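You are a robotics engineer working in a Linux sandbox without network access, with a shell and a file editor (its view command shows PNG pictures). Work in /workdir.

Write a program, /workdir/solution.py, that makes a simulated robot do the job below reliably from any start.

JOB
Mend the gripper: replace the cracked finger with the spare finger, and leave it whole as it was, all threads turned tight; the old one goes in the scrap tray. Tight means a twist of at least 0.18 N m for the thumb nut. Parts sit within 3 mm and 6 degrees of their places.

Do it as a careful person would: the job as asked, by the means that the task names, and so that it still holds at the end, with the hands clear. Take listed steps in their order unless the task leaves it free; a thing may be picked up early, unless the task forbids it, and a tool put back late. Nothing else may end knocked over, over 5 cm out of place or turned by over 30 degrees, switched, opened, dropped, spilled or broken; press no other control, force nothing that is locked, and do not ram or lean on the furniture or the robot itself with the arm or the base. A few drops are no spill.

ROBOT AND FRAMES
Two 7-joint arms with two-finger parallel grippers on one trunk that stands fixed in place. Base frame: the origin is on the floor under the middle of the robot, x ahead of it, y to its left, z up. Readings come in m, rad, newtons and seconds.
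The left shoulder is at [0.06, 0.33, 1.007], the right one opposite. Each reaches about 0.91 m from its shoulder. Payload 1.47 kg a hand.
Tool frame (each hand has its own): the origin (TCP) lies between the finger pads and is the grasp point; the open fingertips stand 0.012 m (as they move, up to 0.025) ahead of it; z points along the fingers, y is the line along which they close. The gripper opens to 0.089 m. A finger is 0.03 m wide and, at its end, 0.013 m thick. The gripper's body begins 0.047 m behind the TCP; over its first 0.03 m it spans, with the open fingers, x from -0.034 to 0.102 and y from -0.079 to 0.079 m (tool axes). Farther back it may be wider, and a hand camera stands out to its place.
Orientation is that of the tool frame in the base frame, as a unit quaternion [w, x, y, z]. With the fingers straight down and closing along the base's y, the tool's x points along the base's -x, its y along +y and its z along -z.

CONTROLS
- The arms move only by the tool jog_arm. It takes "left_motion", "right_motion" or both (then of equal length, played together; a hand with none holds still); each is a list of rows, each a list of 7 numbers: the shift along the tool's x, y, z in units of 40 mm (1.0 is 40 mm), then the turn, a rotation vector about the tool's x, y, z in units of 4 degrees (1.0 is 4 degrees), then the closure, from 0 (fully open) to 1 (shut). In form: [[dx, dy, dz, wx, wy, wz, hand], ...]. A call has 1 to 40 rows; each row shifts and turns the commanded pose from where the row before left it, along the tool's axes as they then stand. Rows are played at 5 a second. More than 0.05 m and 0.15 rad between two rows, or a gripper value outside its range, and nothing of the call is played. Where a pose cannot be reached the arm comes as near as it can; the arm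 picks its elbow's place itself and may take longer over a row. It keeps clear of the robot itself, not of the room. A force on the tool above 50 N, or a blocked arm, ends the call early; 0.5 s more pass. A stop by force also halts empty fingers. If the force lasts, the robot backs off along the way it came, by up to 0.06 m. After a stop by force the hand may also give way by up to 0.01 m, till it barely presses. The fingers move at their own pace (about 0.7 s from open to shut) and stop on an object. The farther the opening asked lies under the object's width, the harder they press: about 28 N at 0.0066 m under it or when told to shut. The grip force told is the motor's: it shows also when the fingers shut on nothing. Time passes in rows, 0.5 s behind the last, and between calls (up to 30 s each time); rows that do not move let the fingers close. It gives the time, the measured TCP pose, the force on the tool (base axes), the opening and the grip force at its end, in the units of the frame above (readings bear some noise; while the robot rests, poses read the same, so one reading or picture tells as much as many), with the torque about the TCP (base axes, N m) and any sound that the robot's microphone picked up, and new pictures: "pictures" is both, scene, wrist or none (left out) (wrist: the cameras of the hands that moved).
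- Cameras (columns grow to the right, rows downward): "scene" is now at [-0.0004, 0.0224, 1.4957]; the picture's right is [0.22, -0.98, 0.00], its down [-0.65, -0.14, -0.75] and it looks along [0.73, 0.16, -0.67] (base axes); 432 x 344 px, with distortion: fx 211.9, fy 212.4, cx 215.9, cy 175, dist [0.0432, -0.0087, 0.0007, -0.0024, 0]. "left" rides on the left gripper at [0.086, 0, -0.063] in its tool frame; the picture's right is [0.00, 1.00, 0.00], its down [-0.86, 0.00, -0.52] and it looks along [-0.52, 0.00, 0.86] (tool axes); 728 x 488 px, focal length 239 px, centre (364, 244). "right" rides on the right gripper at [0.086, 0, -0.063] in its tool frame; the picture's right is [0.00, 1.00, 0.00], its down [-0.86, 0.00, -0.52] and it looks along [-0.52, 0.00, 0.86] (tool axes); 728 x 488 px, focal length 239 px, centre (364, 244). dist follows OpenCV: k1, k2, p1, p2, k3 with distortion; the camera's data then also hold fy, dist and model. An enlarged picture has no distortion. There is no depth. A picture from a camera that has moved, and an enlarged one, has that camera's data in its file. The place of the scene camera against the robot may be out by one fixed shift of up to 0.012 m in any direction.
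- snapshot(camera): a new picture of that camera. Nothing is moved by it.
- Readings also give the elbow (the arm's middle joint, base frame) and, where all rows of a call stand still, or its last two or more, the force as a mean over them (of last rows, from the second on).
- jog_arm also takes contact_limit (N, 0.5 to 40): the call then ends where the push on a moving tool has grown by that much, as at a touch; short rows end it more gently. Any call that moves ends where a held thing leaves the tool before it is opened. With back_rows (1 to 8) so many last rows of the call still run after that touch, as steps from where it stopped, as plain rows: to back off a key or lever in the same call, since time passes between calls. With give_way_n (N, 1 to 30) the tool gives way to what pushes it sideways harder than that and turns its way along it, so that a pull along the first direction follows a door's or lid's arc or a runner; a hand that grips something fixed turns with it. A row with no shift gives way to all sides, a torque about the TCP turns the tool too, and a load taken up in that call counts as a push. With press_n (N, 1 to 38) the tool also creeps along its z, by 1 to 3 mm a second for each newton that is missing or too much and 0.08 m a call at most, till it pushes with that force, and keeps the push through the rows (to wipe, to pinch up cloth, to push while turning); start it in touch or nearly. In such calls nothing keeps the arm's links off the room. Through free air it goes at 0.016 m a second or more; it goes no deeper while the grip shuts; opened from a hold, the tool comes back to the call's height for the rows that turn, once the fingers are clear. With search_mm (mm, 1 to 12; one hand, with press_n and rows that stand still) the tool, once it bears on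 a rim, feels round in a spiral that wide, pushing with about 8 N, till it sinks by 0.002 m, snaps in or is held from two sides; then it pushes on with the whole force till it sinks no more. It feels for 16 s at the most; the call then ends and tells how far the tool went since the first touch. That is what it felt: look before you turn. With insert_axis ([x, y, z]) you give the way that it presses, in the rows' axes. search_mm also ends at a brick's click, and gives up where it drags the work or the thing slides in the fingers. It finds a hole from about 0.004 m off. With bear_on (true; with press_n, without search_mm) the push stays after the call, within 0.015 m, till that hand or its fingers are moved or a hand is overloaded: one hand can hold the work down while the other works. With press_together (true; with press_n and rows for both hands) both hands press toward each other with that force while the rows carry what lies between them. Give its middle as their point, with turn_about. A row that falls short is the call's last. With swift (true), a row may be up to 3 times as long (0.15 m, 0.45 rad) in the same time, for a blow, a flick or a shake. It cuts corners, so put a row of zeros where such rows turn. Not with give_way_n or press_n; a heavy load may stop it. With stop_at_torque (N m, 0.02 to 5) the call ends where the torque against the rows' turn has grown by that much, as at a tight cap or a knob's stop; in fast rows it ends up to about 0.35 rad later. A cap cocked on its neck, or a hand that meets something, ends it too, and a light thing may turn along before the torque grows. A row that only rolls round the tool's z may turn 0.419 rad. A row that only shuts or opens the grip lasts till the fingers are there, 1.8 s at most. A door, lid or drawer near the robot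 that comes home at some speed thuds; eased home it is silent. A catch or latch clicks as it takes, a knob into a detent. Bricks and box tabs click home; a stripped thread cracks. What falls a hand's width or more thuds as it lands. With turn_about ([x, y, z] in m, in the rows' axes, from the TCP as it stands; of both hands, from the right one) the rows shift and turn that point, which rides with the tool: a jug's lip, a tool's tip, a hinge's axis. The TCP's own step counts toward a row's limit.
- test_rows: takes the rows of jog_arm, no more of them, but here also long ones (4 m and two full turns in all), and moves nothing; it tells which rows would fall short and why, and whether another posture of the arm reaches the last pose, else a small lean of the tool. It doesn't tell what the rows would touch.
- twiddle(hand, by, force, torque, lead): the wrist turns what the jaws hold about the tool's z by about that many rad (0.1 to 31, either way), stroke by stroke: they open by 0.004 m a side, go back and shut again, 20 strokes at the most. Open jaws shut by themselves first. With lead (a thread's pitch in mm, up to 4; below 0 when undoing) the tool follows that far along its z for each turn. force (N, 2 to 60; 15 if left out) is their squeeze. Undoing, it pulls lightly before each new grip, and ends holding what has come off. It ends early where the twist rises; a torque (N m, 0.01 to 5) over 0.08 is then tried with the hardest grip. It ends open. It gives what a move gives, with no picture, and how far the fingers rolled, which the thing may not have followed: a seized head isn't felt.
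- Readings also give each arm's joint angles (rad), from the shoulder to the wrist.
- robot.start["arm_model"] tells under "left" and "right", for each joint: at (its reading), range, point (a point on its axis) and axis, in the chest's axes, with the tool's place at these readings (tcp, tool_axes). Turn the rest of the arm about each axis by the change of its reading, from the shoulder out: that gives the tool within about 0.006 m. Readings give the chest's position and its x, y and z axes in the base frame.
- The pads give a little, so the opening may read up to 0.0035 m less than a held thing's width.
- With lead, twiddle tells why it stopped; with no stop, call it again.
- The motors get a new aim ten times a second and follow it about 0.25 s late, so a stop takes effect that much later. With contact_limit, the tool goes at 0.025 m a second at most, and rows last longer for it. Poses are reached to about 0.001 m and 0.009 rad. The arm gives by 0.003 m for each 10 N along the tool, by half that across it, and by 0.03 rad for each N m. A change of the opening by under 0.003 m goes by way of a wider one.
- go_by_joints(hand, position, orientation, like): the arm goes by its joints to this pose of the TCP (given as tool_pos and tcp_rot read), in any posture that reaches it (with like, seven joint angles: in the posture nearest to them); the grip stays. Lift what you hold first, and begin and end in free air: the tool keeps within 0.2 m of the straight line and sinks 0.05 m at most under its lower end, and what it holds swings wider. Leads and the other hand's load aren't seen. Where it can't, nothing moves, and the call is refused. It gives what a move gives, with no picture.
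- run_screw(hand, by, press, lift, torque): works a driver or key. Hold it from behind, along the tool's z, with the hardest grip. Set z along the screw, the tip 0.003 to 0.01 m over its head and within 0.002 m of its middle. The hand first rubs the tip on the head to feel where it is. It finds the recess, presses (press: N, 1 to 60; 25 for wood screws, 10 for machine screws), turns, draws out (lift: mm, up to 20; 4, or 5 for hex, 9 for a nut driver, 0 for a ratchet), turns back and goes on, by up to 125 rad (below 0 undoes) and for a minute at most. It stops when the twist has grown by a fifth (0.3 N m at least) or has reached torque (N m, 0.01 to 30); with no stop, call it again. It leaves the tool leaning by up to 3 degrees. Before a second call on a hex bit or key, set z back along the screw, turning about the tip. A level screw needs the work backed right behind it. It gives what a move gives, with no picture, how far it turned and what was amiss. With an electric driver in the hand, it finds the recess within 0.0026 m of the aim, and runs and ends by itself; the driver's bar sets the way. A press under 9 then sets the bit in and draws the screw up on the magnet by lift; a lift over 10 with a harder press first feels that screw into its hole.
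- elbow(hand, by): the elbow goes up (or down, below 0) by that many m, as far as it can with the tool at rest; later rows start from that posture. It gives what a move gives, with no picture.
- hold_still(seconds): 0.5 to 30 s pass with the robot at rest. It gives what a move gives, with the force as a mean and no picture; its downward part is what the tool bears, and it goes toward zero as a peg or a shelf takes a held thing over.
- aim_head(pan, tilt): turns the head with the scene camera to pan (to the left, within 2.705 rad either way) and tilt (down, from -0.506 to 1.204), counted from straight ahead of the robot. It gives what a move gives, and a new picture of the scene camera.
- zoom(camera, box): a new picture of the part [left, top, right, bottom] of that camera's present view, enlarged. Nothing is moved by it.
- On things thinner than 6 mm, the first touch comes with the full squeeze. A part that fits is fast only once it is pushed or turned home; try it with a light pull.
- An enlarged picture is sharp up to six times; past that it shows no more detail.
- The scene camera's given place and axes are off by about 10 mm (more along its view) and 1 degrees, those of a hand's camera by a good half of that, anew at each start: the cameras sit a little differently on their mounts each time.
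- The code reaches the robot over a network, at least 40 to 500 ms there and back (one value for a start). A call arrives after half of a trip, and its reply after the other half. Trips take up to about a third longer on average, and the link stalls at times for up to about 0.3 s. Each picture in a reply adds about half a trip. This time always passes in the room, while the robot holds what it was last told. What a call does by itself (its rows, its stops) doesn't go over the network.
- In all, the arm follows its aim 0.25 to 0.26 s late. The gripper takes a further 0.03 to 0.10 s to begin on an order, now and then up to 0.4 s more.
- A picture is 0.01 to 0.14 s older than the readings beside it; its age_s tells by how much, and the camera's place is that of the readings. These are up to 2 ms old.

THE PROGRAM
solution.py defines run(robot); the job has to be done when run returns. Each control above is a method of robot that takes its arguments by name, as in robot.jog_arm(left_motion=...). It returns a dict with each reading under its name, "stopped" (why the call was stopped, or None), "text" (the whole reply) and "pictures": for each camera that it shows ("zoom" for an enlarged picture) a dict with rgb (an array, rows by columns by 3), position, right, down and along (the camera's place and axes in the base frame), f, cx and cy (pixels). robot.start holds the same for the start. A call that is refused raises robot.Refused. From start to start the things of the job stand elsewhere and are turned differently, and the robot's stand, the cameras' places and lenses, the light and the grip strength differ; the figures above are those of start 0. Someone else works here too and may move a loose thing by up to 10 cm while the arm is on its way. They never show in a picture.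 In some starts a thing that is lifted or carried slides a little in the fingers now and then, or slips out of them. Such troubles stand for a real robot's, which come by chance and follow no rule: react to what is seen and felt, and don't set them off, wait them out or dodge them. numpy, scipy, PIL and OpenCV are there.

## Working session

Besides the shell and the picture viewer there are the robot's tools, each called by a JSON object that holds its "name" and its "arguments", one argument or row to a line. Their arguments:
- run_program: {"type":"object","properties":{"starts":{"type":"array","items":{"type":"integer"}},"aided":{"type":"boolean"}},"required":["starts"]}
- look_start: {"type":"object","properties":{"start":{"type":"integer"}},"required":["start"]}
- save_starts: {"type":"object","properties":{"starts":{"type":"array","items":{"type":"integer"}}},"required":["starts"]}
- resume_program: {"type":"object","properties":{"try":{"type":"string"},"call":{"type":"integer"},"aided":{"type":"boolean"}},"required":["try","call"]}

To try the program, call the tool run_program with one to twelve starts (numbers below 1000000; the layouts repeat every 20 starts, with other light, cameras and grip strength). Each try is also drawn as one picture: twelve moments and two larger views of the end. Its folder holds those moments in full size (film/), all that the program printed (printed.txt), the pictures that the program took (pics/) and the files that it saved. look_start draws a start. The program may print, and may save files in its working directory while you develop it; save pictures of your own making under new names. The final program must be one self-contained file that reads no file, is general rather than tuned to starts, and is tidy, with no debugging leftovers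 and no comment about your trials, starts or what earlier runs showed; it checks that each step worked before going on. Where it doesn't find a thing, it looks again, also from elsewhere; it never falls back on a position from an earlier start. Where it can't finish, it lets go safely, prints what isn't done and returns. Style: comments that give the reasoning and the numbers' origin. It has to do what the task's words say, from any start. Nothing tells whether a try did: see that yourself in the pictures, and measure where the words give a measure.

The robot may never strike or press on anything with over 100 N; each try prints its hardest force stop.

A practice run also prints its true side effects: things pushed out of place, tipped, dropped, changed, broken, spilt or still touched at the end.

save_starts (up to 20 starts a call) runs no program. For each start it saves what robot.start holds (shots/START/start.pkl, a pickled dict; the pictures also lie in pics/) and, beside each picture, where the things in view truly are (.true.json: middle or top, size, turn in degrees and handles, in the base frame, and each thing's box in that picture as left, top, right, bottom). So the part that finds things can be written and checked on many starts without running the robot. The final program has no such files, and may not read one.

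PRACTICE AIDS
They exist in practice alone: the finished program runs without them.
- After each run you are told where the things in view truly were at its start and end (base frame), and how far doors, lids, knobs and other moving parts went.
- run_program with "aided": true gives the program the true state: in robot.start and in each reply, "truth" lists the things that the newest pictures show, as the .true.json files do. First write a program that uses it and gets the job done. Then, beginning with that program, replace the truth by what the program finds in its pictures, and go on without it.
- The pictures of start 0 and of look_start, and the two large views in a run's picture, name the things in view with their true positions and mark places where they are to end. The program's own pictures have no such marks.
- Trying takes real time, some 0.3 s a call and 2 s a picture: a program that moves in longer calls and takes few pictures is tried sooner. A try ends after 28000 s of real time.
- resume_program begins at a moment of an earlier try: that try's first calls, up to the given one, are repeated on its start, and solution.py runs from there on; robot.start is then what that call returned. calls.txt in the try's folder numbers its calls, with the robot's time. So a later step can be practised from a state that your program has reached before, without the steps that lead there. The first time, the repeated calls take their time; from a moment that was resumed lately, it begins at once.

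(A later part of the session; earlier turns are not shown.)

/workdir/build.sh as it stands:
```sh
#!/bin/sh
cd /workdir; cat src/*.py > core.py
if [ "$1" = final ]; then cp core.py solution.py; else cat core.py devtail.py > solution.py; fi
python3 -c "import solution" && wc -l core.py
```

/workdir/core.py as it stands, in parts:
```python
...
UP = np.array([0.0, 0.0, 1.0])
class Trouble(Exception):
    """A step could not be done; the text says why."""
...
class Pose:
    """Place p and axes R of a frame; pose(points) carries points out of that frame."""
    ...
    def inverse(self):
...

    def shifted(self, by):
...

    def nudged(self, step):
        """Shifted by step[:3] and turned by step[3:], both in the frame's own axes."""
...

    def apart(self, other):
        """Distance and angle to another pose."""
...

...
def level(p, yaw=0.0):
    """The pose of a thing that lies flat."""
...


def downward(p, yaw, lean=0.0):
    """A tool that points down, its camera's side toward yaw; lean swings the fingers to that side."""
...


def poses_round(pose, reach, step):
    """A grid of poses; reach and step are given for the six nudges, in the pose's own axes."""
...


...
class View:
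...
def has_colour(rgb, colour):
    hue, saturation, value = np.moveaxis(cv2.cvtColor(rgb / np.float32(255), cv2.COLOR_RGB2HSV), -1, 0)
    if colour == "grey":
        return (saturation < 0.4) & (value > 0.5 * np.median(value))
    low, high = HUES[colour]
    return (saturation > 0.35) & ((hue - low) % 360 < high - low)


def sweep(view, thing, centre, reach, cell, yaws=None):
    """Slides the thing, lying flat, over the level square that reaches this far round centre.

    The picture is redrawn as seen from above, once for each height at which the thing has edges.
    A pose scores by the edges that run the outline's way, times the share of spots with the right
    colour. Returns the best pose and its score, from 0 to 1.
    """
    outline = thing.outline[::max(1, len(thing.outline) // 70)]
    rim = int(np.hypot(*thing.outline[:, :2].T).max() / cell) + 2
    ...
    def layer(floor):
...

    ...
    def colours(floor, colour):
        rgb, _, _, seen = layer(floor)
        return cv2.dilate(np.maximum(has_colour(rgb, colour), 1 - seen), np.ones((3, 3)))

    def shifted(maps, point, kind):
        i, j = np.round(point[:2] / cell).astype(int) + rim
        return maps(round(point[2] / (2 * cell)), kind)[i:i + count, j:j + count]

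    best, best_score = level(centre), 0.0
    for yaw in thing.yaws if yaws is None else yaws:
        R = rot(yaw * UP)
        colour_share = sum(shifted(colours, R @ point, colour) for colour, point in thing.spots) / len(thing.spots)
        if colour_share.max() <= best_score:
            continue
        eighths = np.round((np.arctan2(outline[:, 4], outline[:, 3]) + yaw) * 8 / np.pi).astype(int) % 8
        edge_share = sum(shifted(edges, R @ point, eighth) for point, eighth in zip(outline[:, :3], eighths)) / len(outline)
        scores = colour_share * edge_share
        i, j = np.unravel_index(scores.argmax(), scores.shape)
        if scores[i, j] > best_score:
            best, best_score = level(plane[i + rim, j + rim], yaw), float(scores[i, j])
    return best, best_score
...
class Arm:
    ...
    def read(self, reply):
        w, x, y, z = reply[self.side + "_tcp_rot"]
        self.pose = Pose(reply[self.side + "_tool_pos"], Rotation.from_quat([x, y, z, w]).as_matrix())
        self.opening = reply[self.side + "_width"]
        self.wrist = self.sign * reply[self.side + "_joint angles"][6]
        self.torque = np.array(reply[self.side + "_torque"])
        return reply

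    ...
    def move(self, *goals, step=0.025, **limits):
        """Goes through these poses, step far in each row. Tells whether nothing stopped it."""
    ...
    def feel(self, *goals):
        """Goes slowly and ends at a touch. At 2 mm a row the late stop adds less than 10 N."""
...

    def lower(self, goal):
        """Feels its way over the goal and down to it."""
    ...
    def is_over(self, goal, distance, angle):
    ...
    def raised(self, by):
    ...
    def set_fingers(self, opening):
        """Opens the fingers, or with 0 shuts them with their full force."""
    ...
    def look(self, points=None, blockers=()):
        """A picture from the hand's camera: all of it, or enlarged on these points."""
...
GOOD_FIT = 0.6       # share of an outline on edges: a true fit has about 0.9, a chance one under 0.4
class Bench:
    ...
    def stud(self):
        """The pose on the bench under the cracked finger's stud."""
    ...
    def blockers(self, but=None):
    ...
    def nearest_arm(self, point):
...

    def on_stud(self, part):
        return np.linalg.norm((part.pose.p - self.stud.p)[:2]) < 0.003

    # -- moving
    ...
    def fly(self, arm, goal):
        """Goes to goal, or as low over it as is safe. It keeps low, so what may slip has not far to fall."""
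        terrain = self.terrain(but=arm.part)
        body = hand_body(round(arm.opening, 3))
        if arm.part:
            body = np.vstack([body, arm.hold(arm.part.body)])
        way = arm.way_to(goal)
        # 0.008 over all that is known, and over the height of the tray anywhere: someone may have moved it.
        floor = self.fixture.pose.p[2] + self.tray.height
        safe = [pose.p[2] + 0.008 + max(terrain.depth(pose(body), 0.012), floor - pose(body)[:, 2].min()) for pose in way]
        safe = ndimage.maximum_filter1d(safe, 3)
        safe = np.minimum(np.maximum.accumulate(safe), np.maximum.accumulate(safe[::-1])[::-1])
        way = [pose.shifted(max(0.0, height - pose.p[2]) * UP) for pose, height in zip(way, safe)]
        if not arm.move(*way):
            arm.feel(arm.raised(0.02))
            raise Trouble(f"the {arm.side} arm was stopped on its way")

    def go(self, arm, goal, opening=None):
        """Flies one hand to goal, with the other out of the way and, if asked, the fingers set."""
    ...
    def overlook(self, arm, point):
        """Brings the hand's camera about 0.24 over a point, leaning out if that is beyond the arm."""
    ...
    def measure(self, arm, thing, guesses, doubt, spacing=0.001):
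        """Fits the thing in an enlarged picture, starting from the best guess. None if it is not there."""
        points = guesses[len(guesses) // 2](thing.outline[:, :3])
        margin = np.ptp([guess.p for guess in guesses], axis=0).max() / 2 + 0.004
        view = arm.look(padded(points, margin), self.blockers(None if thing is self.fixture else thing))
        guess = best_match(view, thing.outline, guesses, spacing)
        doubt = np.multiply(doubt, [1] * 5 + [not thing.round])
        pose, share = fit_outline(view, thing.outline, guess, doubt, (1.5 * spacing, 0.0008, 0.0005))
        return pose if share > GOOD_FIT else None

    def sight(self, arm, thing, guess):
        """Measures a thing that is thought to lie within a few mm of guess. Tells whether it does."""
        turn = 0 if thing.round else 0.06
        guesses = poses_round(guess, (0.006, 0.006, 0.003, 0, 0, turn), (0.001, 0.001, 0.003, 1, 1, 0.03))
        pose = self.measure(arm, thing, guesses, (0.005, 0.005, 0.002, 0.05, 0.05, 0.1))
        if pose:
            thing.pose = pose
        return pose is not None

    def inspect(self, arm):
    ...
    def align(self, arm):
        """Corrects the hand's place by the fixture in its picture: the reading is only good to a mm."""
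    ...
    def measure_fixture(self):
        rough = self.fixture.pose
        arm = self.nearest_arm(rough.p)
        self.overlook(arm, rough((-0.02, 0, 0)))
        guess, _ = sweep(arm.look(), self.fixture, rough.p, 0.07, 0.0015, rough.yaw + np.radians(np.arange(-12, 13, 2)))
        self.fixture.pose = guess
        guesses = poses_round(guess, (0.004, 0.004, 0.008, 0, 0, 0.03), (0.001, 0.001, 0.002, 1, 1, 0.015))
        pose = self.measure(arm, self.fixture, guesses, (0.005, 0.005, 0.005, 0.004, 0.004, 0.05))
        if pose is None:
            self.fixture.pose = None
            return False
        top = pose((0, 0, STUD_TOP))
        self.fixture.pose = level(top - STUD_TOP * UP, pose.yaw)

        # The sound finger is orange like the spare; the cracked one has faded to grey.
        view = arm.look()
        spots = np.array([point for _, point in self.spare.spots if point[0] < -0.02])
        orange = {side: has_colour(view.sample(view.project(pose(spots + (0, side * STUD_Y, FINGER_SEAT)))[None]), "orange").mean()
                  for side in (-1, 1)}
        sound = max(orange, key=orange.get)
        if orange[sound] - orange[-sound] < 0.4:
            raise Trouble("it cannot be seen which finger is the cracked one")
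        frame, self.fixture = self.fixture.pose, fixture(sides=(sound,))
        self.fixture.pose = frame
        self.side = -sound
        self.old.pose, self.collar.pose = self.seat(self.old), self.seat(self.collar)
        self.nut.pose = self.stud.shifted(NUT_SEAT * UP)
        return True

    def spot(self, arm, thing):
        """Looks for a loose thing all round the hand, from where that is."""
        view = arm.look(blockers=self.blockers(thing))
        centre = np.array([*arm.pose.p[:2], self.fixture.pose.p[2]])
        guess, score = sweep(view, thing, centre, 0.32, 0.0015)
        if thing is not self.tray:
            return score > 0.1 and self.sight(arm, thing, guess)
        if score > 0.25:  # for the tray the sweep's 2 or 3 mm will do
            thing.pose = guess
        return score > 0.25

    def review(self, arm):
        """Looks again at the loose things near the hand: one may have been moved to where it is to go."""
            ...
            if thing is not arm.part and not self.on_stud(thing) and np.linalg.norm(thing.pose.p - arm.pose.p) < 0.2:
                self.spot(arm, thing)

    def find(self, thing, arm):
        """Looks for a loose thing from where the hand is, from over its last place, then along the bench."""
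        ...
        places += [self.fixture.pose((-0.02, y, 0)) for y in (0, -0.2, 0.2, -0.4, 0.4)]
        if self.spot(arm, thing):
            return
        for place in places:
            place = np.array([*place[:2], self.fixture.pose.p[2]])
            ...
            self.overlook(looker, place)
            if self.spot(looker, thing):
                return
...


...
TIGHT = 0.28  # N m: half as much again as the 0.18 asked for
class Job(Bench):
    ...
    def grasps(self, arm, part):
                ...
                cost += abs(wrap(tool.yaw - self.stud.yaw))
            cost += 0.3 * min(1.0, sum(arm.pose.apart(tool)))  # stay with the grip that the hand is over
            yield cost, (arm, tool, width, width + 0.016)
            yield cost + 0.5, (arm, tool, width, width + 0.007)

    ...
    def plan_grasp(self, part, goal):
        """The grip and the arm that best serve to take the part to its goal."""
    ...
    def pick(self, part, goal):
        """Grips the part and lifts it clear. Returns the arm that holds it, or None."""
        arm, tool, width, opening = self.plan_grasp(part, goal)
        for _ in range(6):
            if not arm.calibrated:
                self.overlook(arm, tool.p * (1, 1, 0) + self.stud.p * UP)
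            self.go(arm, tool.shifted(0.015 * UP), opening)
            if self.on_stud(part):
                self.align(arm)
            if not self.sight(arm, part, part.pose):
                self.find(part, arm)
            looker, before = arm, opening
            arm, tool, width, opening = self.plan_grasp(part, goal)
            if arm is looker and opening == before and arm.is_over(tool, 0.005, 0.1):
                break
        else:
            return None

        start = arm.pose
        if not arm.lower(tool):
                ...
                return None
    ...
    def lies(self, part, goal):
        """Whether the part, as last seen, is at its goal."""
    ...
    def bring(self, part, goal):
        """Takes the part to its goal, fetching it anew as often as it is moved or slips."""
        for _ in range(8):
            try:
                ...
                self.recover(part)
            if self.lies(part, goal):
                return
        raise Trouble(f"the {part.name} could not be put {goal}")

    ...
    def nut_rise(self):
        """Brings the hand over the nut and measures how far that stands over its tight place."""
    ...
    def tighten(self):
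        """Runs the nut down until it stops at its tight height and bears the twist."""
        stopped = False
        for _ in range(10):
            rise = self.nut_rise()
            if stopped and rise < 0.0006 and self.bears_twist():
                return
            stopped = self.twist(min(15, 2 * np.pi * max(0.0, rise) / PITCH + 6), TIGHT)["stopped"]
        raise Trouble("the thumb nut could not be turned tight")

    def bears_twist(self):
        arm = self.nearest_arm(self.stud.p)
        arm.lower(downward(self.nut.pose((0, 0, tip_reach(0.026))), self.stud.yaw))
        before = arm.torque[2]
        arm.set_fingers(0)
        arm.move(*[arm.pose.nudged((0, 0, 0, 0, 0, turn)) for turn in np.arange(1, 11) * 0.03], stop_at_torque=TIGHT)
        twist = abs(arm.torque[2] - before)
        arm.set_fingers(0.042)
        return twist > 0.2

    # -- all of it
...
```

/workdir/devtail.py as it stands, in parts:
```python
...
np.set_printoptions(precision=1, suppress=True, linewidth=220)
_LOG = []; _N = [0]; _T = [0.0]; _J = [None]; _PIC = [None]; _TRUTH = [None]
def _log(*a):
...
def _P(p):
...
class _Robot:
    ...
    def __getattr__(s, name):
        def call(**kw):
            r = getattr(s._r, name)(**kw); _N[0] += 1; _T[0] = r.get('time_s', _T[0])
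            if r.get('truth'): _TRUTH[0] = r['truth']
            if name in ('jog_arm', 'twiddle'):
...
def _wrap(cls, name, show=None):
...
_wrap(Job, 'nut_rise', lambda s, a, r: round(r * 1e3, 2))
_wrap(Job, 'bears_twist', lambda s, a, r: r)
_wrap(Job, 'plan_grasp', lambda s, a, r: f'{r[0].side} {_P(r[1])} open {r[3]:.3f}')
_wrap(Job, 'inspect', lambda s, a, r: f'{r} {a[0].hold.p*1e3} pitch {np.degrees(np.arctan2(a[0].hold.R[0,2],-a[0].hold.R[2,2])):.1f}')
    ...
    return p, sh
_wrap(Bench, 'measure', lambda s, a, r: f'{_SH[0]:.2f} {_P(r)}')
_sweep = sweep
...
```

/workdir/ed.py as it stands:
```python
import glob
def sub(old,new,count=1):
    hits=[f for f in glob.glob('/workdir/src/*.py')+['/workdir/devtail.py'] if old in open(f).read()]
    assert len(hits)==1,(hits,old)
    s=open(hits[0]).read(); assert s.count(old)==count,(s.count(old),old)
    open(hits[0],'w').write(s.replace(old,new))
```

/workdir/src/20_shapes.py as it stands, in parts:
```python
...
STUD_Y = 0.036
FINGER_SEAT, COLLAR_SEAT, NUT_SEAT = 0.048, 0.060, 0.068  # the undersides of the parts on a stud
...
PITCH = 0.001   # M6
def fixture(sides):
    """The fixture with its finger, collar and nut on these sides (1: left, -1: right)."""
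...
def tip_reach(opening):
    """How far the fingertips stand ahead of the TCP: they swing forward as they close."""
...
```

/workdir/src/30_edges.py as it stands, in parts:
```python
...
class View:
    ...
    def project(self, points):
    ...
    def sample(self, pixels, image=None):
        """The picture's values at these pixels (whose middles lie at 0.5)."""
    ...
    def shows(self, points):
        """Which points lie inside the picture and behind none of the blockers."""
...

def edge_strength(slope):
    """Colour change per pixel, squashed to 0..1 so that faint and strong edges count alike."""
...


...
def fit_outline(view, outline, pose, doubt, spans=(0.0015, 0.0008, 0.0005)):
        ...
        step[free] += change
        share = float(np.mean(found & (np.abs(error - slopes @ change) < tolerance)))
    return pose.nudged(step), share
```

View /workdir/v/m.png

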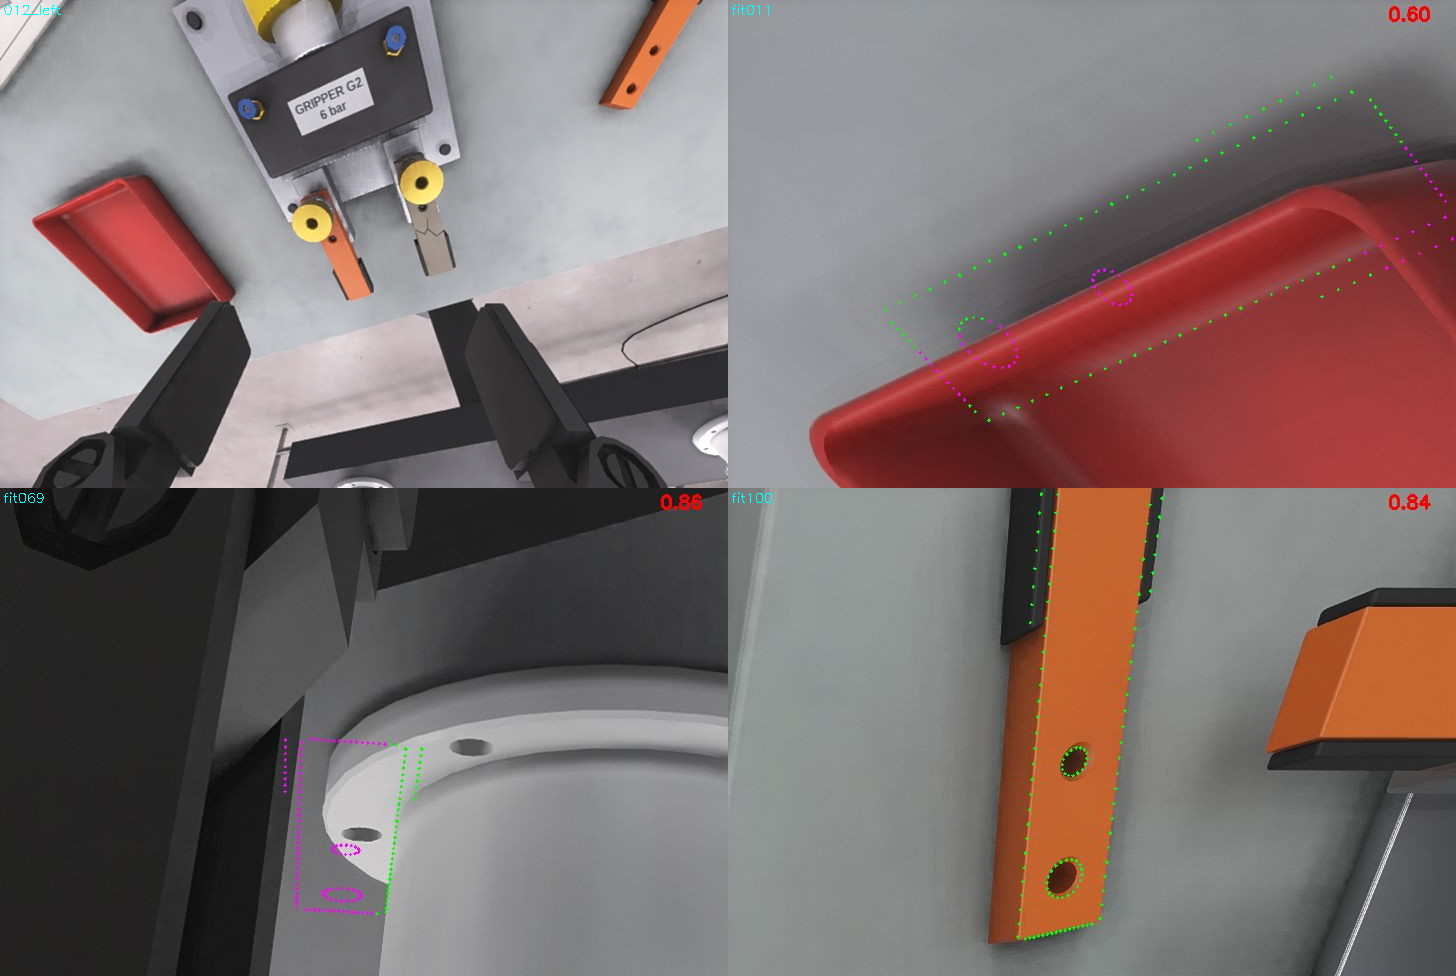

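```bash
cd /workdir && cat > /tmp/e1.py <<'EOF'
from ed import sub
# --- shares count only what is in sight, but at least half of the whole
sub('''        share = float(np.mean(found & (np.abs(error - slopes @ change) < tolerance)))''',
    '''        share = share_of((found & (np.abs(error - slopes @ change) < tolerance)).sum(), len(part), len(outline))''')
sub('''def edge_strength(slope):''','''def share_of(hits, visible, total):
    """The hits among what is visible; a thing that is over half hidden gains nothing by that."""
    return hits / np.maximum(visible, total / 2)


def edge_strength(slope):''')
sub('''        return cv2.dilate(np.maximum(has_colour(rgb, colour), 1 - seen), np.ones((3, 3)))
''','''        return cv2.dilate(has_colour(rgb, colour).astype(np.float32), np.ones((3, 3))) * seen
''')
sub('''        colour_share = sum(shifted(colours, R @ point, colour) for colour, point in thing.spots) / len(thing.spots)
''','''        hits = sum(shifted(colours, R @ point, colour) for colour, point in thing.spots)
        visible = sum(shifted(lambda floor, _: layer(floor)[3], R @ point, None) for _, point in thing.spots)
        colour_share = share_of(hits, visible, len(thing.spots))
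''')
sub('''def sweep(view, thing, centre''','''def colour_fit(view, spots, pose):
    """The share of these spots that show their colour."""
    points = pose([point for _, point in spots])
    rgb, seen = view.sample(view.project(points)[None]), view.shows(points)
    hits = [has_colour(rgb, colour)[0, k] for k, (colour, _) in enumerate(spots)]
    return share_of((seen & hits).sum(), seen.sum(), len(spots))


def sweep(view, thing, centre''')
sub('''        return (saturation < 0.4) & (value > 0.5 * np.median(value))''','''        return (saturation < 0.4) & (value > 0.15)''')
sub('''        return pose if share > GOOD_FIT else None
''','''        right_colour = thing is self.fixture or colour_fit(view, thing.spots, pose) >= 0.5
        return pose if share > GOOD_FIT and right_colour else None
''')
sub('''        turn = 0 if thing.round else 0.06
        guesses = poses_round(guess, (0.006, 0.006, 0.003, 0, 0, turn), (0.001, 0.001, 0.003, 1, 1, 0.03))
        pose = self.measure(arm, thing, guesses, (0.005, 0.005, 0.002, 0.05, 0.05, 0.1))
        if pose:
            thing.pose = pose
        return pose is not None
''','''        turn = 0 if thing.round else 0.09
        if self.on_stud(guess):  # there it can only sit higher, tip and swivel
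            guesses = poses_round(level(guess.p, guess.yaw), (0.002, 0.002, 0.006, 0, 1.7 * turn, turn), (0.001,) * 3 + (0.03,) * 3)
            pose = self.measure(arm, thing, guesses, (0.001, 0.001, 0.003, 0.03, 0.05, 0.05))
        else:
            flat = level([*guess.p[:2], self.floor_under(guess(thing.body.mean(axis=0)))], guess.yaw)
            guesses = poses_round(flat, (0.007, 0.007, 0, 0, 0, turn), (0.001,) * 3 + (0.015,) * 3)
            pose = self.measure(arm, thing, guesses, (0.005, 0.005, 0.001, 0.004, 0.004, 0.05))
        if pose:
            thing.pose = pose
        return pose is not None
''')
sub('''    def on_stud(self, part):
        return np.linalg.norm((part.pose.p - self.stud.p)[:2]) < 0.003
''','''    def on_stud(self, pose):
        return np.linalg.norm((pose.p - self.stud.p)[:2]) < 0.004 and pose.p[2] - self.stud.p[2] > 0.04

    def floor_under(self, point):
        """The height of the bench, or of the tray's or the fixture's plate where that lies under the point."""
        for thing in (self.tray, self.fixture):
            low, high = thing.boxes[0]
            x, y, _ = thing.pose.inverse()(point)
            if low[0] < x < high[0] and low[1] < y < high[1]:
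                return self.stud.p[2] + high[2]
        return self.stud.p[2]
''')
import glob,re
for f in glob.glob('src/*.py'):
    s=open(f).read(); s=re.sub(r'on_stud\((part|thing)\)',r'on_stud(\1.pose)',s); open(f,'w').write(s)
sub('''        spots = np.array([point for _, point in self.spare.spots if point[0] < -0.02])
        orange = {side: has_colour(view.sample(view.project(pose(spots + (0, side * STUD_Y, FINGER_SEAT)))[None]), "orange").mean()
                  for side in (-1, 1)}
''','''        spots = [spot for spot in self.spare.spots if spot[1][0] < -0.02]
        orange = {side: colour_fit(view, spots, pose @ Pose((0, side * STUD_Y, FINGER_SEAT))) for side in (-1, 1)}
''')
sub('''    def spot(self, arm, thing):
        """Looks for a loose thing all round the hand, from where that is."""
        view = arm.look(blockers=self.blockers(thing))
        centre = np.array([*arm.pose.p[:2], self.fixture.pose.p[2]])
        guess, score = sweep(view, thing, centre, 0.32, 0.0015)
''','''    def spot(self, arm, thing, middle, reach):
        """Looks for a loose thing this far round a point, from where the hand is."""
        view = arm.look(blockers=self.blockers(thing))
        guess, score = sweep(view, thing, np.array([*middle[:2], self.stud.p[2]]), reach, 0.0015)
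''')
sub('''                self.spot(arm, thing)

''','''                self.spot(arm, thing, thing.pose.p, 0.12)

''')
sub('''        if self.spot(arm, thing):
            return
        for place in places:''','''        if self.spot(arm, thing, arm.pose.p, 0.25):
            return
        for place in places:''')
sub('''            if self.spot(looker, thing):''','''            if self.spot(looker, thing, place, 0.25):''')
# --- keep the grip once the hand is over it
sub('''            cost += 0.3 * min(1.0, sum(arm.pose.apart(tool)))  # stay with the grip that the hand is over
''','''            cost += 0.3 * min(1.0, sum(arm.pose.apart(tool)))  # rather the hand that is near
''')
sub('''        arm, tool, width, opening = self.plan_grasp(part, goal)
        for _ in range(6):
            if not arm.calibrated:
                self.overlook(arm, tool.p * (1, 1, 0) + self.stud.p * UP)
            self.go(arm, tool.shifted(0.015 * UP), opening)
            if self.on_stud(part.pose):
                self.align(arm)
            if not self.sight(arm, part, part.pose):
                self.find(part, arm)
            looker, before = arm, opening
            arm, tool, width, opening = self.plan_grasp(part, goal)
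            if arm is looker and opening == before and arm.is_over(tool, 0.005, 0.1):
                break
        else:
            return None

''','''        arm, tool, width, opening = self.plan_grasp(part, goal)
        grip = part.pose.inverse() @ tool
        if not arm.calibrated:
            self.overlook(arm, tool.p * (1, 1, 0) + self.stud.p * UP)
        self.go(arm, tool.shifted(0.015 * UP), opening)
        if self.on_stud(part.pose):
            self.align(arm)
        if not self.sight(arm, part, part.pose):
            self.find(part, arm)
            return None
        tool = part.pose @ grip
        if not arm.is_over(tool, 0.005, 0.12):  # it has been moved: plan anew
            return None

''')
sub('''        """Takes the part to its goal, fetching it anew as often as it is moved or slips."""
        for _ in range(8):''','''        """Takes the part to its goal, fetching it anew as often as it is moved or slips."""
        for _ in range(14):''')
sub('''            if self.lies(part, goal):
                return
        raise''','''            if self.lies(part, goal):
                return
        raise''')
# --- tightening
sub('''        """Runs the nut down until it stops at its tight height and bears the twist."""
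        stopped = False
        for _ in range(10):
            rise = self.nut_rise()
            if stopped and rise < 0.0006 and self.bears_twist():
                return
            stopped = self.twist(min(15, 2 * np.pi * max(0.0, rise) / PITCH + 6), TIGHT)["stopped"]
        raise Trouble("the thumb nut could not be turned tight")

    def bears_twist(self):
        arm = self.nearest_arm(self.stud.p)
        arm.lower(downward(self.nut.pose((0, 0, tip_reach(0.026))), self.stud.yaw))
        before = arm.torque[2]
        arm.set_fingers(0)
        arm.move(*[arm.pose.nudged((0, 0, 0, 0, 0, turn)) for turn in np.arange(1, 11) * 0.03], stop_at_torque=TIGHT)
        twist = abs(arm.torque[2] - before)
        arm.set_fingers(0.042)
        return twist > 0.2
''','''        """Runs the nut down until it stands at its tight height and has twice in a row borne the twist."""
        borne = 0
        for _ in range(10):
            rise = self.nut_rise()
            if borne >= 2 and rise < 0.0006:
                return
            stopped = self.twist(min(15, 2 * np.pi * max(0.0, rise) / PITCH + 6), TIGHT)["stopped"]
            borne = borne + 1 if "rose to the torque" in (stopped or "") else 0
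        raise Trouble("the thumb nut could not be turned tight")
''')
sub('''        self.torque = np.array(reply[self.side + "_torque"])
''','')
sub('''_wrap(Job, 'bears_twist', lambda s, a, r: r)
''','')
sub('''        if not arm.move(*way):
            arm.feel(arm.raised(0.02))''','''        if goal is arm.pose and way[0].p[2] < goal.p[2] + 0.004:  # asked only to get clear, and it is
            return
        if not arm.move(*way):
            arm.feel(arm.raised(0.02))''')
# dev: keep what is needed to redo a fit off line
sub('''_wrap(Bench, 'measure',''','''import pickle as _pk
_best = best_match
def best_match(view, outline, poses, blur):
    r = _best(view, outline, poses, blur)
    _pk.dump(dict(cam=(view.camera.p, view.camera.R), f=view.f, c=view.centre, blockers=[(p.p, p.R, b) for p, b in view.blockers], guess=(r.p, r.R),
                  outline=outline, z=_Z[0], mid=(poses[len(poses)//2].p, poses[len(poses)//2].R)), open(f'fit{_N[0]:03d}.pkl', 'wb'))
    return r
_col = colour_fit; _CO = [0]
def colour_fit(*a):
    _CO[0] = _col(*a); return _CO[0]
_wrap(Bench, 'measure',''')
sub('''f'{_SH[0]:.2f} {_P(r)}')''','''f'{_SH[0]:.2f} c{_CO[0]:.1f} {_P(r)}')''')
sub('''_PIC = [None];''','''_Z = [0];''')
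sub('''            if r.get('truth')''','''            _Z[0] += name == 'zoom'
            if r.get('truth')''')
EOF
PYTHONPATH=. python3 /tmp/e1.py && ./build.sh && cat t4.py t5.py | head -70
```

```text
1236 core.py
from core import *
import pickle,json,glob
from lib0 import quat_R
np.set_printoptions(precision=2,suppress=True,linewidth=200)
def truth(s):
    T={}
    for f in sorted(glob.glob(f'shots/{s}/pics/*.true.json')):
        for t in json.load(open(f))['things']:
            if 'centre' in t: T.setdefault(t['name'],{})[tuple(t['centre'])]=t
    return {k:list(v.values()) for k,v in T.items()}
def frames(s):
    T=truth(s); n=T['thumb nut']; yaw=np.radians(n[0]['yaw']+90)
    F=level([*np.mean([t['centre'] for t in n],0)[:2],0.74],yaw)
    sp=T.get('spare finger',[dict(centre=[0,0],yaw=0)])[0]; S=level([*sp['centre'][:2],0.74],np.radians(sp['yaw']+90)).nudged([0.0365,0,0,0,0,0])
    tr=T.get('scrap tray',[dict(centre=F([0.003,0.24,0]),yaw=np.degrees(F.yaw)-90)])[0]; Y=level([*tr['centre'][:2],0.74],np.radians(tr['yaw']+90))
    return F,S,Y
if __name__=='__main__':
  for s in range(20):
    st=pickle.load(open(f'shots/{s}/start.pkl','rb')); F,S,Y=frames(s)
    o=f'{s:2d} '
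    for side,sg in(('left',1),('right',-1)):
        sh=np.array([0.06,sg*0.33,0]); d=lambda p:np.hypot(*(p-sh)[:2]); az=lambda p:np.arctan2(*(p-sh)[1::-1])
        p=np.array(st[side+'_tool_pos']); R=quat_R(st[side+'_tcp_rot'])
        o+=f"| {side[0]} {p} {np.array(st[side+'_joint angles'])} phi {wrap(Pose(p,R).yaw-az(p)):.2f} stud {d(F([0,-.036,0])):.2f} sp {d(S([-.029,0,0])):.2f} ph {wrap(S.yaw-az(S([-.029,0,0]))):.1f} tr {d(Y.p):.2f} "
    print(o); print('      spareF',F.inverse()(S([-.0365,0,0]))[:2].round(3),round(np.degrees(wrap(S.yaw-F.yaw))),'trayF',F.inverse()(Y.p)[:2],round(np.degrees(wrap(Y.yaw-F.yaw))),st['head pan, tilt'] if 'head pan, tilt' in st else [k for k in st])
from t4 import *
from mont import mont
ims=[]
for s in range(20):
    st=pickle.load(open(f'shots/{s}/start.pkl','rb')); F,S,Y=frames(s)
    v=View(st['pictures']['scene'])
    X,Yy=np.meshgrid(np.arange(0.45,-0.3,-0.004),np.arange(0.7,-0.7,-0.004),indexing='ij')
    im=v.sample(v.project(F(np.stack([X,Yy,0*X],-1)))).astype(np.uint8)[...,::-1].copy()
    for x in(0.2,0,-0.2): cv2.line(im,(0,int((0.45-x)/0.004)),(350,int((0.45-x)/0.004)),(0,255,255),1)
    for y in(0.2,-0.2): cv2.line(im,(int((0.7-y)/0.004),0),(int((0.7-y)/0.004),200),(0,255,255),1)
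    cv2.putText(im,str(s),(3,14),0,0.5,(0,0,255)); ims.append(im)
mont('v/m.png',ims,4,1.25)
```

{"name": "run_program", "arguments": {
  "starts": [21,2,36,8]
}}

```text
start 21: the program ran to its end; ended at 596 s after 171 calls; force stops 0; side effects: none; picture: runs/013_start21/film.png
truly, at the start (base frame, m): orange finger middle [0.62, 0.136, 0.794], turned -90.0 degrees; clamp collar middle [0.657, 0.136, 0.804], turned -90.0 degrees; spare finger middle [0.68, -0.135, 0.746], turned 57.0 degrees; clamp collar middle [0.657, 0.064, 0.804], turned -90.0 degrees; thumb nut middle [0.657, 0.136, 0.817], turned -90.0 degrees; thumb nut middle [0.657, 0.064, 0.817], turned -90.0 degrees; cracked finger middle [0.62, 0.064, 0.794], turned -90.0 degrees; scrap tray top [0.66, 0.34, 0.744], turned 90.0 degrees; scrap tray middle [0.66, 0.34, 0.754], turned -90.0 degrees
truly, at the end (base frame, m): orange finger middle [0.62, 0.136, 0.794], turned -90.0 degrees; spare finger middle [0.621, 0.064, 0.794], turned -90.0 degrees; clamp collar middle [0.656, 0.064, 0.804], turned -134.0 degrees; thumb nut middle [0.657, 0.136, 0.817], turned -90.0 degrees; thumb nut middle [0.657, 0.064, 0.817], turned 138.0 degrees; cracked finger middle [0.663, 0.342, 0.75], turned -90.0 degrees; scrap tray top [0.66, 0.34, 0.744], turned 90.0 degrees; scrap tray middle [0.66, 0.34, 0.754], turned -90.0 degrees
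The gripper is mended.

start 2: the program ran to its end; ended at 685 s after 185 calls; force stops 0; side effects: none; picture: runs/013_start2/film.png
truly, at the start (base frame, m): orange finger middle [0.62, 0.036, 0.794], turned -90.0 degrees; clamp collar middle [0.657, 0.036, 0.804], turned -90.0 degrees; spare finger middle [0.603, -0.207, 0.746], turned 105.0 degrees; clamp collar middle [0.657, -0.036, 0.804], turned -90.0 degrees; thumb nut middle [0.657, 0.036, 0.817], turned -90.0 degrees; thumb nut middle [0.657, -0.036, 0.817], turned -90.0 degrees; cracked finger middle [0.621, -0.036, 0.794], turned -90.0 degrees; scrap tray top [0.66, 0.24, 0.744], turned 90.0 degrees; scrap tray middle [0.66, 0.24, 0.754], turned -90.0 degrees
truly, at the end (base frame, m): orange finger middle [0.62, 0.036, 0.794], turned -90.0 degrees; spare finger middle [0.621, -0.036, 0.794], turned -89.0 degrees; clamp collar middle [0.658, -0.036, 0.804], turned -72.0 degrees; thumb nut middle [0.657, 0.036, 0.817], turned -90.0 degrees; thumb nut middle [0.657, -0.036, 0.817], turned 50.0 degrees; cracked finger middle [0.663, 0.239, 0.75], turned -91.0 degrees; scrap tray top [0.66, 0.234, 0.744], turned 89.0 degrees; scrap tray middle [0.66, 0.234, 0.754], turned -91.0 degrees
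The gripper is mended.

start 36: the program ran to its end; ended at 681 s after 194 calls; force stops 0; side effects: none; picture: runs/013_start36/film.png
truly, at the start (base frame, m): orange finger middle [0.464, -0.413, 0.794], turned -135.0 degrees; clamp collar middle [0.49, -0.439, 0.804], turned -135.0 degrees; spare finger middle [0.425, -0.362, 0.746], turned 147.0 degrees; clamp collar middle [0.439, -0.49, 0.804], turned -135.0 degrees; thumb nut middle [0.49, -0.439, 0.817], turned -135.0 degrees; thumb nut middle [0.439, -0.49, 0.817], turned -135.0 degrees; cracked finger middle [0.413, -0.464, 0.794], turned -135.0 degrees; scrap tray top [0.636, -0.297, 0.744], turned 45.0 degrees; leaflet middle [0.689, -0.651, 0.873], turned -128.0 degrees; scrap tray middle [0.636, -0.297, 0.754], turned -135.0 degrees
truly, at the end (base frame, m): orange finger middle [0.464, -0.413, 0.794], turned -135.0 degrees; clamp collar middle [0.49, -0.439, 0.804], turned -135.0 degrees; spare finger middle [0.413, -0.464, 0.794], turned -135.0 degrees; clamp collar middle [0.44, -0.49, 0.804], turned -113.0 degrees; thumb nut middle [0.49, -0.439, 0.817], turned -135.0 degrees; thumb nut middle [0.439, -0.49, 0.817], turned 114.0 degrees; cracked finger middle [0.639, -0.299, 0.75], turned -135.0 degrees; scrap tray top [0.636, -0.297, 0.744], turned 45.0 degrees; scrap tray middle [0.636, -0.297, 0.754], turned -135.0 degrees
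The gripper is mended.

start 8: the program ran to its end; ended at 624 s after 185 calls; force stops 0; side effects: none; picture: runs/013_start8/film.png
truly, at the start (base frame, m): orange finger middle [0.621, 0.036, 0.794], turned -90.0 degrees; clamp collar middle [0.657, 0.036, 0.804], turned -90.0 degrees; spare finger middle [0.737, -0.186, 0.746], turned 130.0 degrees; clamp collar middle [0.657, -0.036, 0.804], turned -90.0 degrees; thumb nut middle [0.657, 0.036, 0.817], turned -90.0 degrees; thumb nut middle [0.657, -0.036, 0.817], turned -90.0 degrees; cracked finger middle [0.621, -0.036, 0.794], turned -90.0 degrees; scrap tray top [0.66, 0.24, 0.744], turned 90.0 degrees
truly, at the end (base frame, m): orange finger middle [0.621, 0.036, 0.794], turned -90.0 degrees; spare finger middle [0.621, -0.036, 0.794], turned -90.0 degrees; clamp collar middle [0.656, -0.036, 0.804], turned -71.0 degrees; thumb nut middle [0.657, 0.036, 0.817], turned -90.0 degrees; thumb nut middle [0.657, -0.036, 0.817], turned -176.0 degrees; cracked finger middle [0.664, 0.24, 0.75], turned -90.0 degrees; scrap tray top [0.66, 0.24, 0.744], turned 90.0 degrees; scrap tray middle [0.66, 0.24, 0.754], turned -90.0 degrees
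The gripper is mended.
```

```bash
cd /workdir && awk '/bring cracked/,/bring collar on the stud/' runs/013_start2/log.txt | cut -c1-170; for s in 21 2 36 8; do echo $s; grep -c "> pick" runs/013_start$s/log.txt; grep "twi" runs/013_start$s/log.txt | sed 's/.*by=/by=/' | cut -c1-30,100-250 | tail -3; done
```

```text
[ 58  290.9] > bring cracked finger in the scrap tray
[ 58  290.9] > pick cracked finger in the scrap tray
[ 58  290.9] = plan_grasp cracked finger in the scrap tray left [-28.   -0.2  76.5] y0.0 t0.0 open 0.036
[ 59  297.0]   jog r ri=22 [-278.8 -353.2  306. ] y-11.8 t0.2 F [-0.7  0.3  0.1] Tz -0.03 w 36.9 0.0 j3 -0.2 j7 0.1 
[ 60  298.7]   jog l le=2 [-277.9  426.3  306.2] y11.4 t0.4 F [-0.6  0.5  1.3] Tz -0.02 w 35.5 0.1 j3 -0.5 j7 0.3 
[ 61  306.1]   jog l le=28 [-28.5  -1.3  95.3] y-0.1 t0.3 F [0.  0.7 0.5] Tz -0.01 w 35.5 0.0 j3 -0.3 j7 0.5 
[ 62  306.1] = measure left gripper   0.94 c1.0 [ 0.7 36.1  0.5] y-0.1 t0.5
[ 63  306.1] = measure left cracked finger   0.87 c1.0 [ 0.4 -0.2 50.3] y-0.5 t3.5
[ 64  311.7]   jog l le=11 co=6 [-28.5   1.4  75.1] y-0.5 t3.6 F [-0.2  0.   0.4] Tz 0.0 w 35.5 0.0 j3 -0.3 j7 0.5 
[ 65  313.9]   jog l le=2 [-28.6   0.7  75.8] y-0.6 t3.8 F [ 2.  -2.5  0.8] Tz 0.0 w 20.3 28.0 j3 -0.3 j7 0.5 
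[ 66  318.5]   jog l le=18 co=6 [-29.4  -0.1 108.5] y-0.5 t3.6 F [ 0.   0.  -0.6] Tz -0.01 w 20.3 27.4 j3 -0.3 j7 0.5 
[ 66  318.5] > place left in the scrap tray
[ 67  318.5] = measure left cracked finger   0.68 c1.0 [ 0.6 -0.3 84. ] y-0.9 t3.4
[ 67  318.5] = inspect left True [28.4  0.2 26.3] pitch 0.1
[ 68  323.9]   jog l le=18 [ 12.9 275.3  63. ] y0.2 t0.3 F [-0.2 -0.5  0.2] Tz 0.0 w 20.3 27.8 j3 -0.3 j7 -0.0 
[ 68  323.9] > find scrap tray left
[ 69  323.9] = sweep scrap tray 0.46 [  5.4 276.8   0. ] y-0.1 t0.0 0.7s
[ 70  323.9] = measure left cracked finger   0.74 c1.0 [ 41.6 275.1  37. ] y-0.1 t0.4
[ 70  323.9] = inspect left True [28.6  0.2 26.1] pitch 0.0
[ 71  330.7]   jog l le=19 co=6 [ 14.8 277.1  31.6] y0.2 t0.3 F [-0.2  0.9  2.9] Tz 0.01 w 20.3 27.9 j3 -0.3 j7 -0.0 
[ 72  332.2]   jog l le=2 [ 13.5 277.2  30.4] y0.1 t0.5 F [-0.7 -0.7  1.1] Tz 0.0 w 33.7 0.6 j3 -0.3 j7 -0.0 
[ 73  333.8]   jog l le=3 [ 13.5 278.   60.5] y0.1 t0.6 F [ 0.8 -0.1  0.5] Tz -0.02 w 33.7 0.0 j3 -0.3 j7 -0.0 
[ 74  333.8] = measure left cracked finger   0.83 c1.0 [ 43.5 273.5   4.7] y-1.4 t0.2
[ 74  333.8] > bring spare finger on the stud
[ 74  333.8] > pick spare finger on the stud
[ 74  333.8] = plan_grasp spare finger on the stud right [ -60.3 -173.4   27.4] y14.8 t0.1 open 0.036
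[ 75  340.0]   jog l le=22 [-278.7  425.3  305.9] y11.9 t0.4 F [-0.4  0.3 -0.6] Tz -0.01 w 33.7 0.0 j3 -0.4 j7 0.3 
[ 76  345.2]   jog r ri=21 [ -59.4 -174.9   59.6] y15.0 t0.1 F [ 0.6  0.2 -0.4] Tz 0.02 w 36.9 0.2 j3 -0.0 j7 -0.0 
[ 77  345.2] = measure right spare finger   0.91 c1.0 [ -89.8 -179.7    1.5] y-165.2 t0.0
[ 78  350.5]   jog r ri=18 co=6 [ -60.9 -172.    31.9] y14.9 t0.0 F [ 0.3  0.2 -0.5] Tz 0.04 w 36.9 0.1 j3 0.0 j7 -0.0 
[ 79  352.2]   jog r ri=2 [ -60.8 -172.2   32.1] y14.4 t0.0 F [0.4 0.6 0.8] Tz -0.02 w 20.2 28.5 j3 -0.0 j7 -0.0 
[ 80  354.6]   jog r ri=7 co=6 [ -61.9 -171.2   42.4] y14.4 t0.0 F [-1.2  0.3 -0.3] Tz -0.01 w 20.2 28.2 j3 -0.0 j7 -0.0 
[ 80  354.6] > place right on the stud
[ 81  354.6] = measure right spare finger   0.81 c1.0 [ -89.6 -178.4   11.9] y-165.5 t0.0
[ 81  354.6] = inspect right True [-28.6  -0.   30.5] pitch -0.0
[ 82  359.2]   jog r ri=12 [ -39.7 -184.    67.3] y-56.4 t0.0 F [ 0.1  0.  -0.6] Tz -0.01 w 20.2 28.5 j3 -0.2 j7 1.1 
[ 83  359.2] = sweep thumb nut 0.38 [  62.1 -124.5    0. ] y-0.1 t0.0 0.0s
[ 84  359.2] = measure right thumb nut   1.00 c1.0 [  61.2 -125.4    0.2] y-0.1 t0.0
[ 85  359.2] = sweep collar 0.16 [  0.6 -55.8   0. ] y-0.1 t0.0 0.0s
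[ 86  359.2] = measure right collar   0.41 c1.0 None
[ 87  359.2] = measure right spare finger   0.80 c1.0 [ -55.8 -159.8   36.5] y123.7 t0.1
[ 87  359.2] = inspect right True [-29.    0.1  30.8] pitch -0.1
[ 88  368.2]   jog r ri=21 co=6 [ -39.4 -183.8   31.2] y-56.4 t0.2 F [-1.8  0.   5.5] Tz 0.02 w 20.2 28.1 j3 -0.2 j7 1.0 
[ 89  369.8]   jog r ri=2 [ -41.1 -185.1   29.9] y-56.4 t0.2 F [ 0.6 -0.4  0.2] Tz 0.0 w 33.8 0.1 j3 -0.2 j7 1.0 
[ 90  371.4]   jog r ri=3 [ -40.6 -183.6   60.8] y-56.4 t0.2 F [ 0.1  0.1 -0.6] Tz 0.02 w 33.8 0.1 j3 -0.2 j7 1.1 
[ 91  371.4] = measure right spare finger   0.91 c1.0 [ -55.4 -159.1    0.7] y123.7 t0.2
[ 91  371.4] > pick spare finger on the stud
[ 91  371.4] = plan_grasp spare finger on the stud right [ -39.3 -183.1   27.7] y123.7 t0.2 open 0.036
[ 92  378.9]   jog r ri=28 [ -39.9 -184.4   60.9] y123.6 t0.2 F [ 0.2 -0.8  0. ] Tz 0.02 w 33.8 0.1 j3 0.4 j7 -1.8 
[ 93  378.9] = measure right spare finger   0.84 c1.0 [ -56.  -159.5    0.8] y123.9 t0.1
[ 94  384.1]   jog r ri=18 co=6 [ -39.  -182.9   26.2] y124.2 t0.2 F [-0.3  0.2 -0.3] Tz 0.0 w 33.8 0.0 j3 0.3 j7 -1.8 
[ 95  385.6]   jog r ri=2 [ -38.9 -182.9   26.5] y124.2 t0.2 F [ 0.7  0.4 -0.7] Tz -0.01 w 20.1 28.3 j3 0.3 j7 -1.8 
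[ 96  388.0]   jog r ri=7 co=6 [ -40.  -184.    39.9] y124.2 t0.1 F [-0.9 -0.6 -1.3] Tz 0.02 w 20.1 27.7 j3 0.3 j7 -1.8 
[ 96  388.0] > place right on the stud
[ 97  388.0] = measure right spare finger   0.77 c1.0 [ -56.3 -159.9   13.6] y124.1 t0.1
[ 97  388.0] = inspect right True [29.1 -0.  26.3] pitch 0.1
[ 98  393.9]   jog r ri=21 [-28.4  -0.6 108.9] y-0.2 t0.3 F [-0.7 -0.2 -1. ] Tz 0.0 w 20.1 27.5 j3 -0.0 j7 0.5 
[ 99  393.9] = measure right gripper   0.95 c1.0 [-0.  36.5 -0.8] y0.0 t0.1
[100  393.9] = measure right spare finger   0.70 c1.0 [-0.1 -1.  83.2] y-0.2 t0.1
[100  393.9] = inspect right True [28.4  0.  26.7] pitch 0.3
[101  398.0]   jog r ri=20 co=6 [-28.    0.5 100. ] y-0.2 t0.2 F [-0.7 -0.5  0.1] Tz -0.05 w 20.1 28.3 j3 -0.0 j7 0.5 stopped in row 9 (right hand): TOUCH
[103  399.4] = measure right gripper   0.95 c1.0 [ 0.1 35.8  0.5] y0.0 t0.2
[104  399.4] = measure right spare finger   0.68 c1.0 [ 0.4  0.5 73.1] y-0.1 t0.2
[104  399.4] = inspect right True [28.7 -0.  26.6] pitch 0.4
[105  402.6]   jog r ri=4 co=6 [-28.1   1.5 105.9] y-0.2 t0.3 F [ 0.  -0.3  0. ] Tz 0.03 w 20.1 27.9 j3 -0.0 j7 0.5 
[106  402.6] = measure right spare finger   0.70 c1.0 [ 0.6  1.5 79.7] y-0.1 t0.2
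[106  402.6] = inspect right True [28.6 -0.  26.4] pitch 0.1
[107  405.0]   jog r ri=3 [-28.7  -0.5 109.9] y-0.2 t0.3 F [-0.1 -0.1  0.2] Tz 0.01 w 20.1 27.4 j3 -0.0 j7 0.5 
[108  405.0] = measure right gripper   0.94 c1.0 [-0.1 36.1 -0.6] y-0.0 t0.2
[109  405.0] = measure right spare finger   0.74 c1.0 [ 0.2 -0.5 84.3] y-0.1 t0.2
[109  405.0] = inspect right True [28.8 -0.1 26.4] pitch 0.2
[110  411.5]   jog r ri=21 co=6 [-27.7  -0.3  75.1] y0.3 t0.5 F [0.2 0.4 1.2] Tz 0.02 w 20.1 27.9 j3 -0.0 j7 0.5 
[111  411.5] = measure right gripper   0.97 c1.0 [ 1.1 35.6  0.5] y-0.1 t0.0
[112  411.5] = measure right spare finger   0.74 c1.0 [ 0.2  0.  48.2] y0.4 t0.4
[112  411.5] = inspect right True [28.9 -0.1 26.5] pitch 0.3
[113  415.3]   jog r ri=2 [-28.1  -0.4  75.1] y0.3 t0.6 F [-0.5 -0.2  0. ] Tz 0.02 w 34.1 0.0 j3 -0.0 j7 0.5 
[114  416.6]   jog r ri=2 [-29.2   0.5  92.8] y0.3 t0.6 F [-0.5  0.6  0.2] Tz 0.04 w 34.1 0.1 j3 -0.0 j7 0.5 
[115  416.6] = measure right gripper   0.95 c1.0 [ 0.3 36.7  0.8] y-0.0 t0.1
[116  416.6] = measure right spare finger   0.85 c1.0 [-0.1 -0.  50.6] y0.5 t3.7
[116  416.6] > bring collar on the stud
21
5
by=15 le=1 to=0.28 [ 0.6 -0.6   fingers rolled: 14.992 strokes: 6
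by=14.3 le=1 to=0.28 [-1.   0. the twist at the wrist rose to the torque asked for fingers rolled: 8.029 strokes: 5
by=6.04 le=1 to=0.28 [ 0.1 -0.the twist at the wrist rose to the torque asked for fingers rolled: 0.017 strokes: 2
2
6
by=15 le=1 to=0.28 [-0.5  0.  2.7  fingers rolled: 14.992 strokes: 6
by=14.8 le=1 to=0.28 [ 0.3 -0. 1.3 the twist at the wrist rose to the torque asked for fingers rolled: 7.889 strokes: 5
by=6.76 le=1 to=0.28 [-0.1  0.9 the twist at the wrist rose to the torque asked for fingers rolled: 0.384 strokes: 2
36
6
by=15 le=1 to=0.28 [-1.1 -0.1 3  fingers rolled: 14.992 strokes: 7
by=13.8 le=1 to=0.28 [-1.7 -0..6 the twist at the wrist rose to the torque asked for fingers rolled: 7.697 strokes: 5
by=6 le=1 to=0.28 [-0.1 -0.1 9 the twist at the wrist rose to the torque asked for fingers rolled: 0.035 strokes: 2
8
7
by=15 le=1 to=0.28 [-0.   0.1 7  fingers rolled: 14.992 strokes: 6
by=15 le=1 to=0.28 [-1.8  0.2 the twist at the wrist rose to the torque asked for fingers rolled: 8.133 strokes: 6
by=6.84 le=1 to=0.28 [-0.  -0.7 the twist at the wrist rose to the torque asked for fingers rolled: 0.035 strokes: 2
```

```bash
cd /workdir && ls runs/013_start2/pics | grep -v json | sed -n '30,44p' | tr '\n' ' '; ls runs/013_start2/film; ls runs/013_start2/pics | grep -v json | grep left
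```

```text
066_zoom.png 071_zoom.png 075_zoom.png 077_zoom.png 081_zoom.png 084_left.png 085_zoom.png 089_zoom.png 093_zoom.png 097_zoom.png 099_right.png 100_zoom.png 101_right.png 102_zoom.png 103_zoom.png 00_0s.png
01_18s.png
02_38s.png
03_115s.png
04_197s.png
05_275s.png
06_307s.png
07_368s.png
08_412s.png
09_460s.png
10_602s.png
11_685s.png
000_left.png
008_left.png
010_left.png
011_left.png
012_left.png
084_left.png
```

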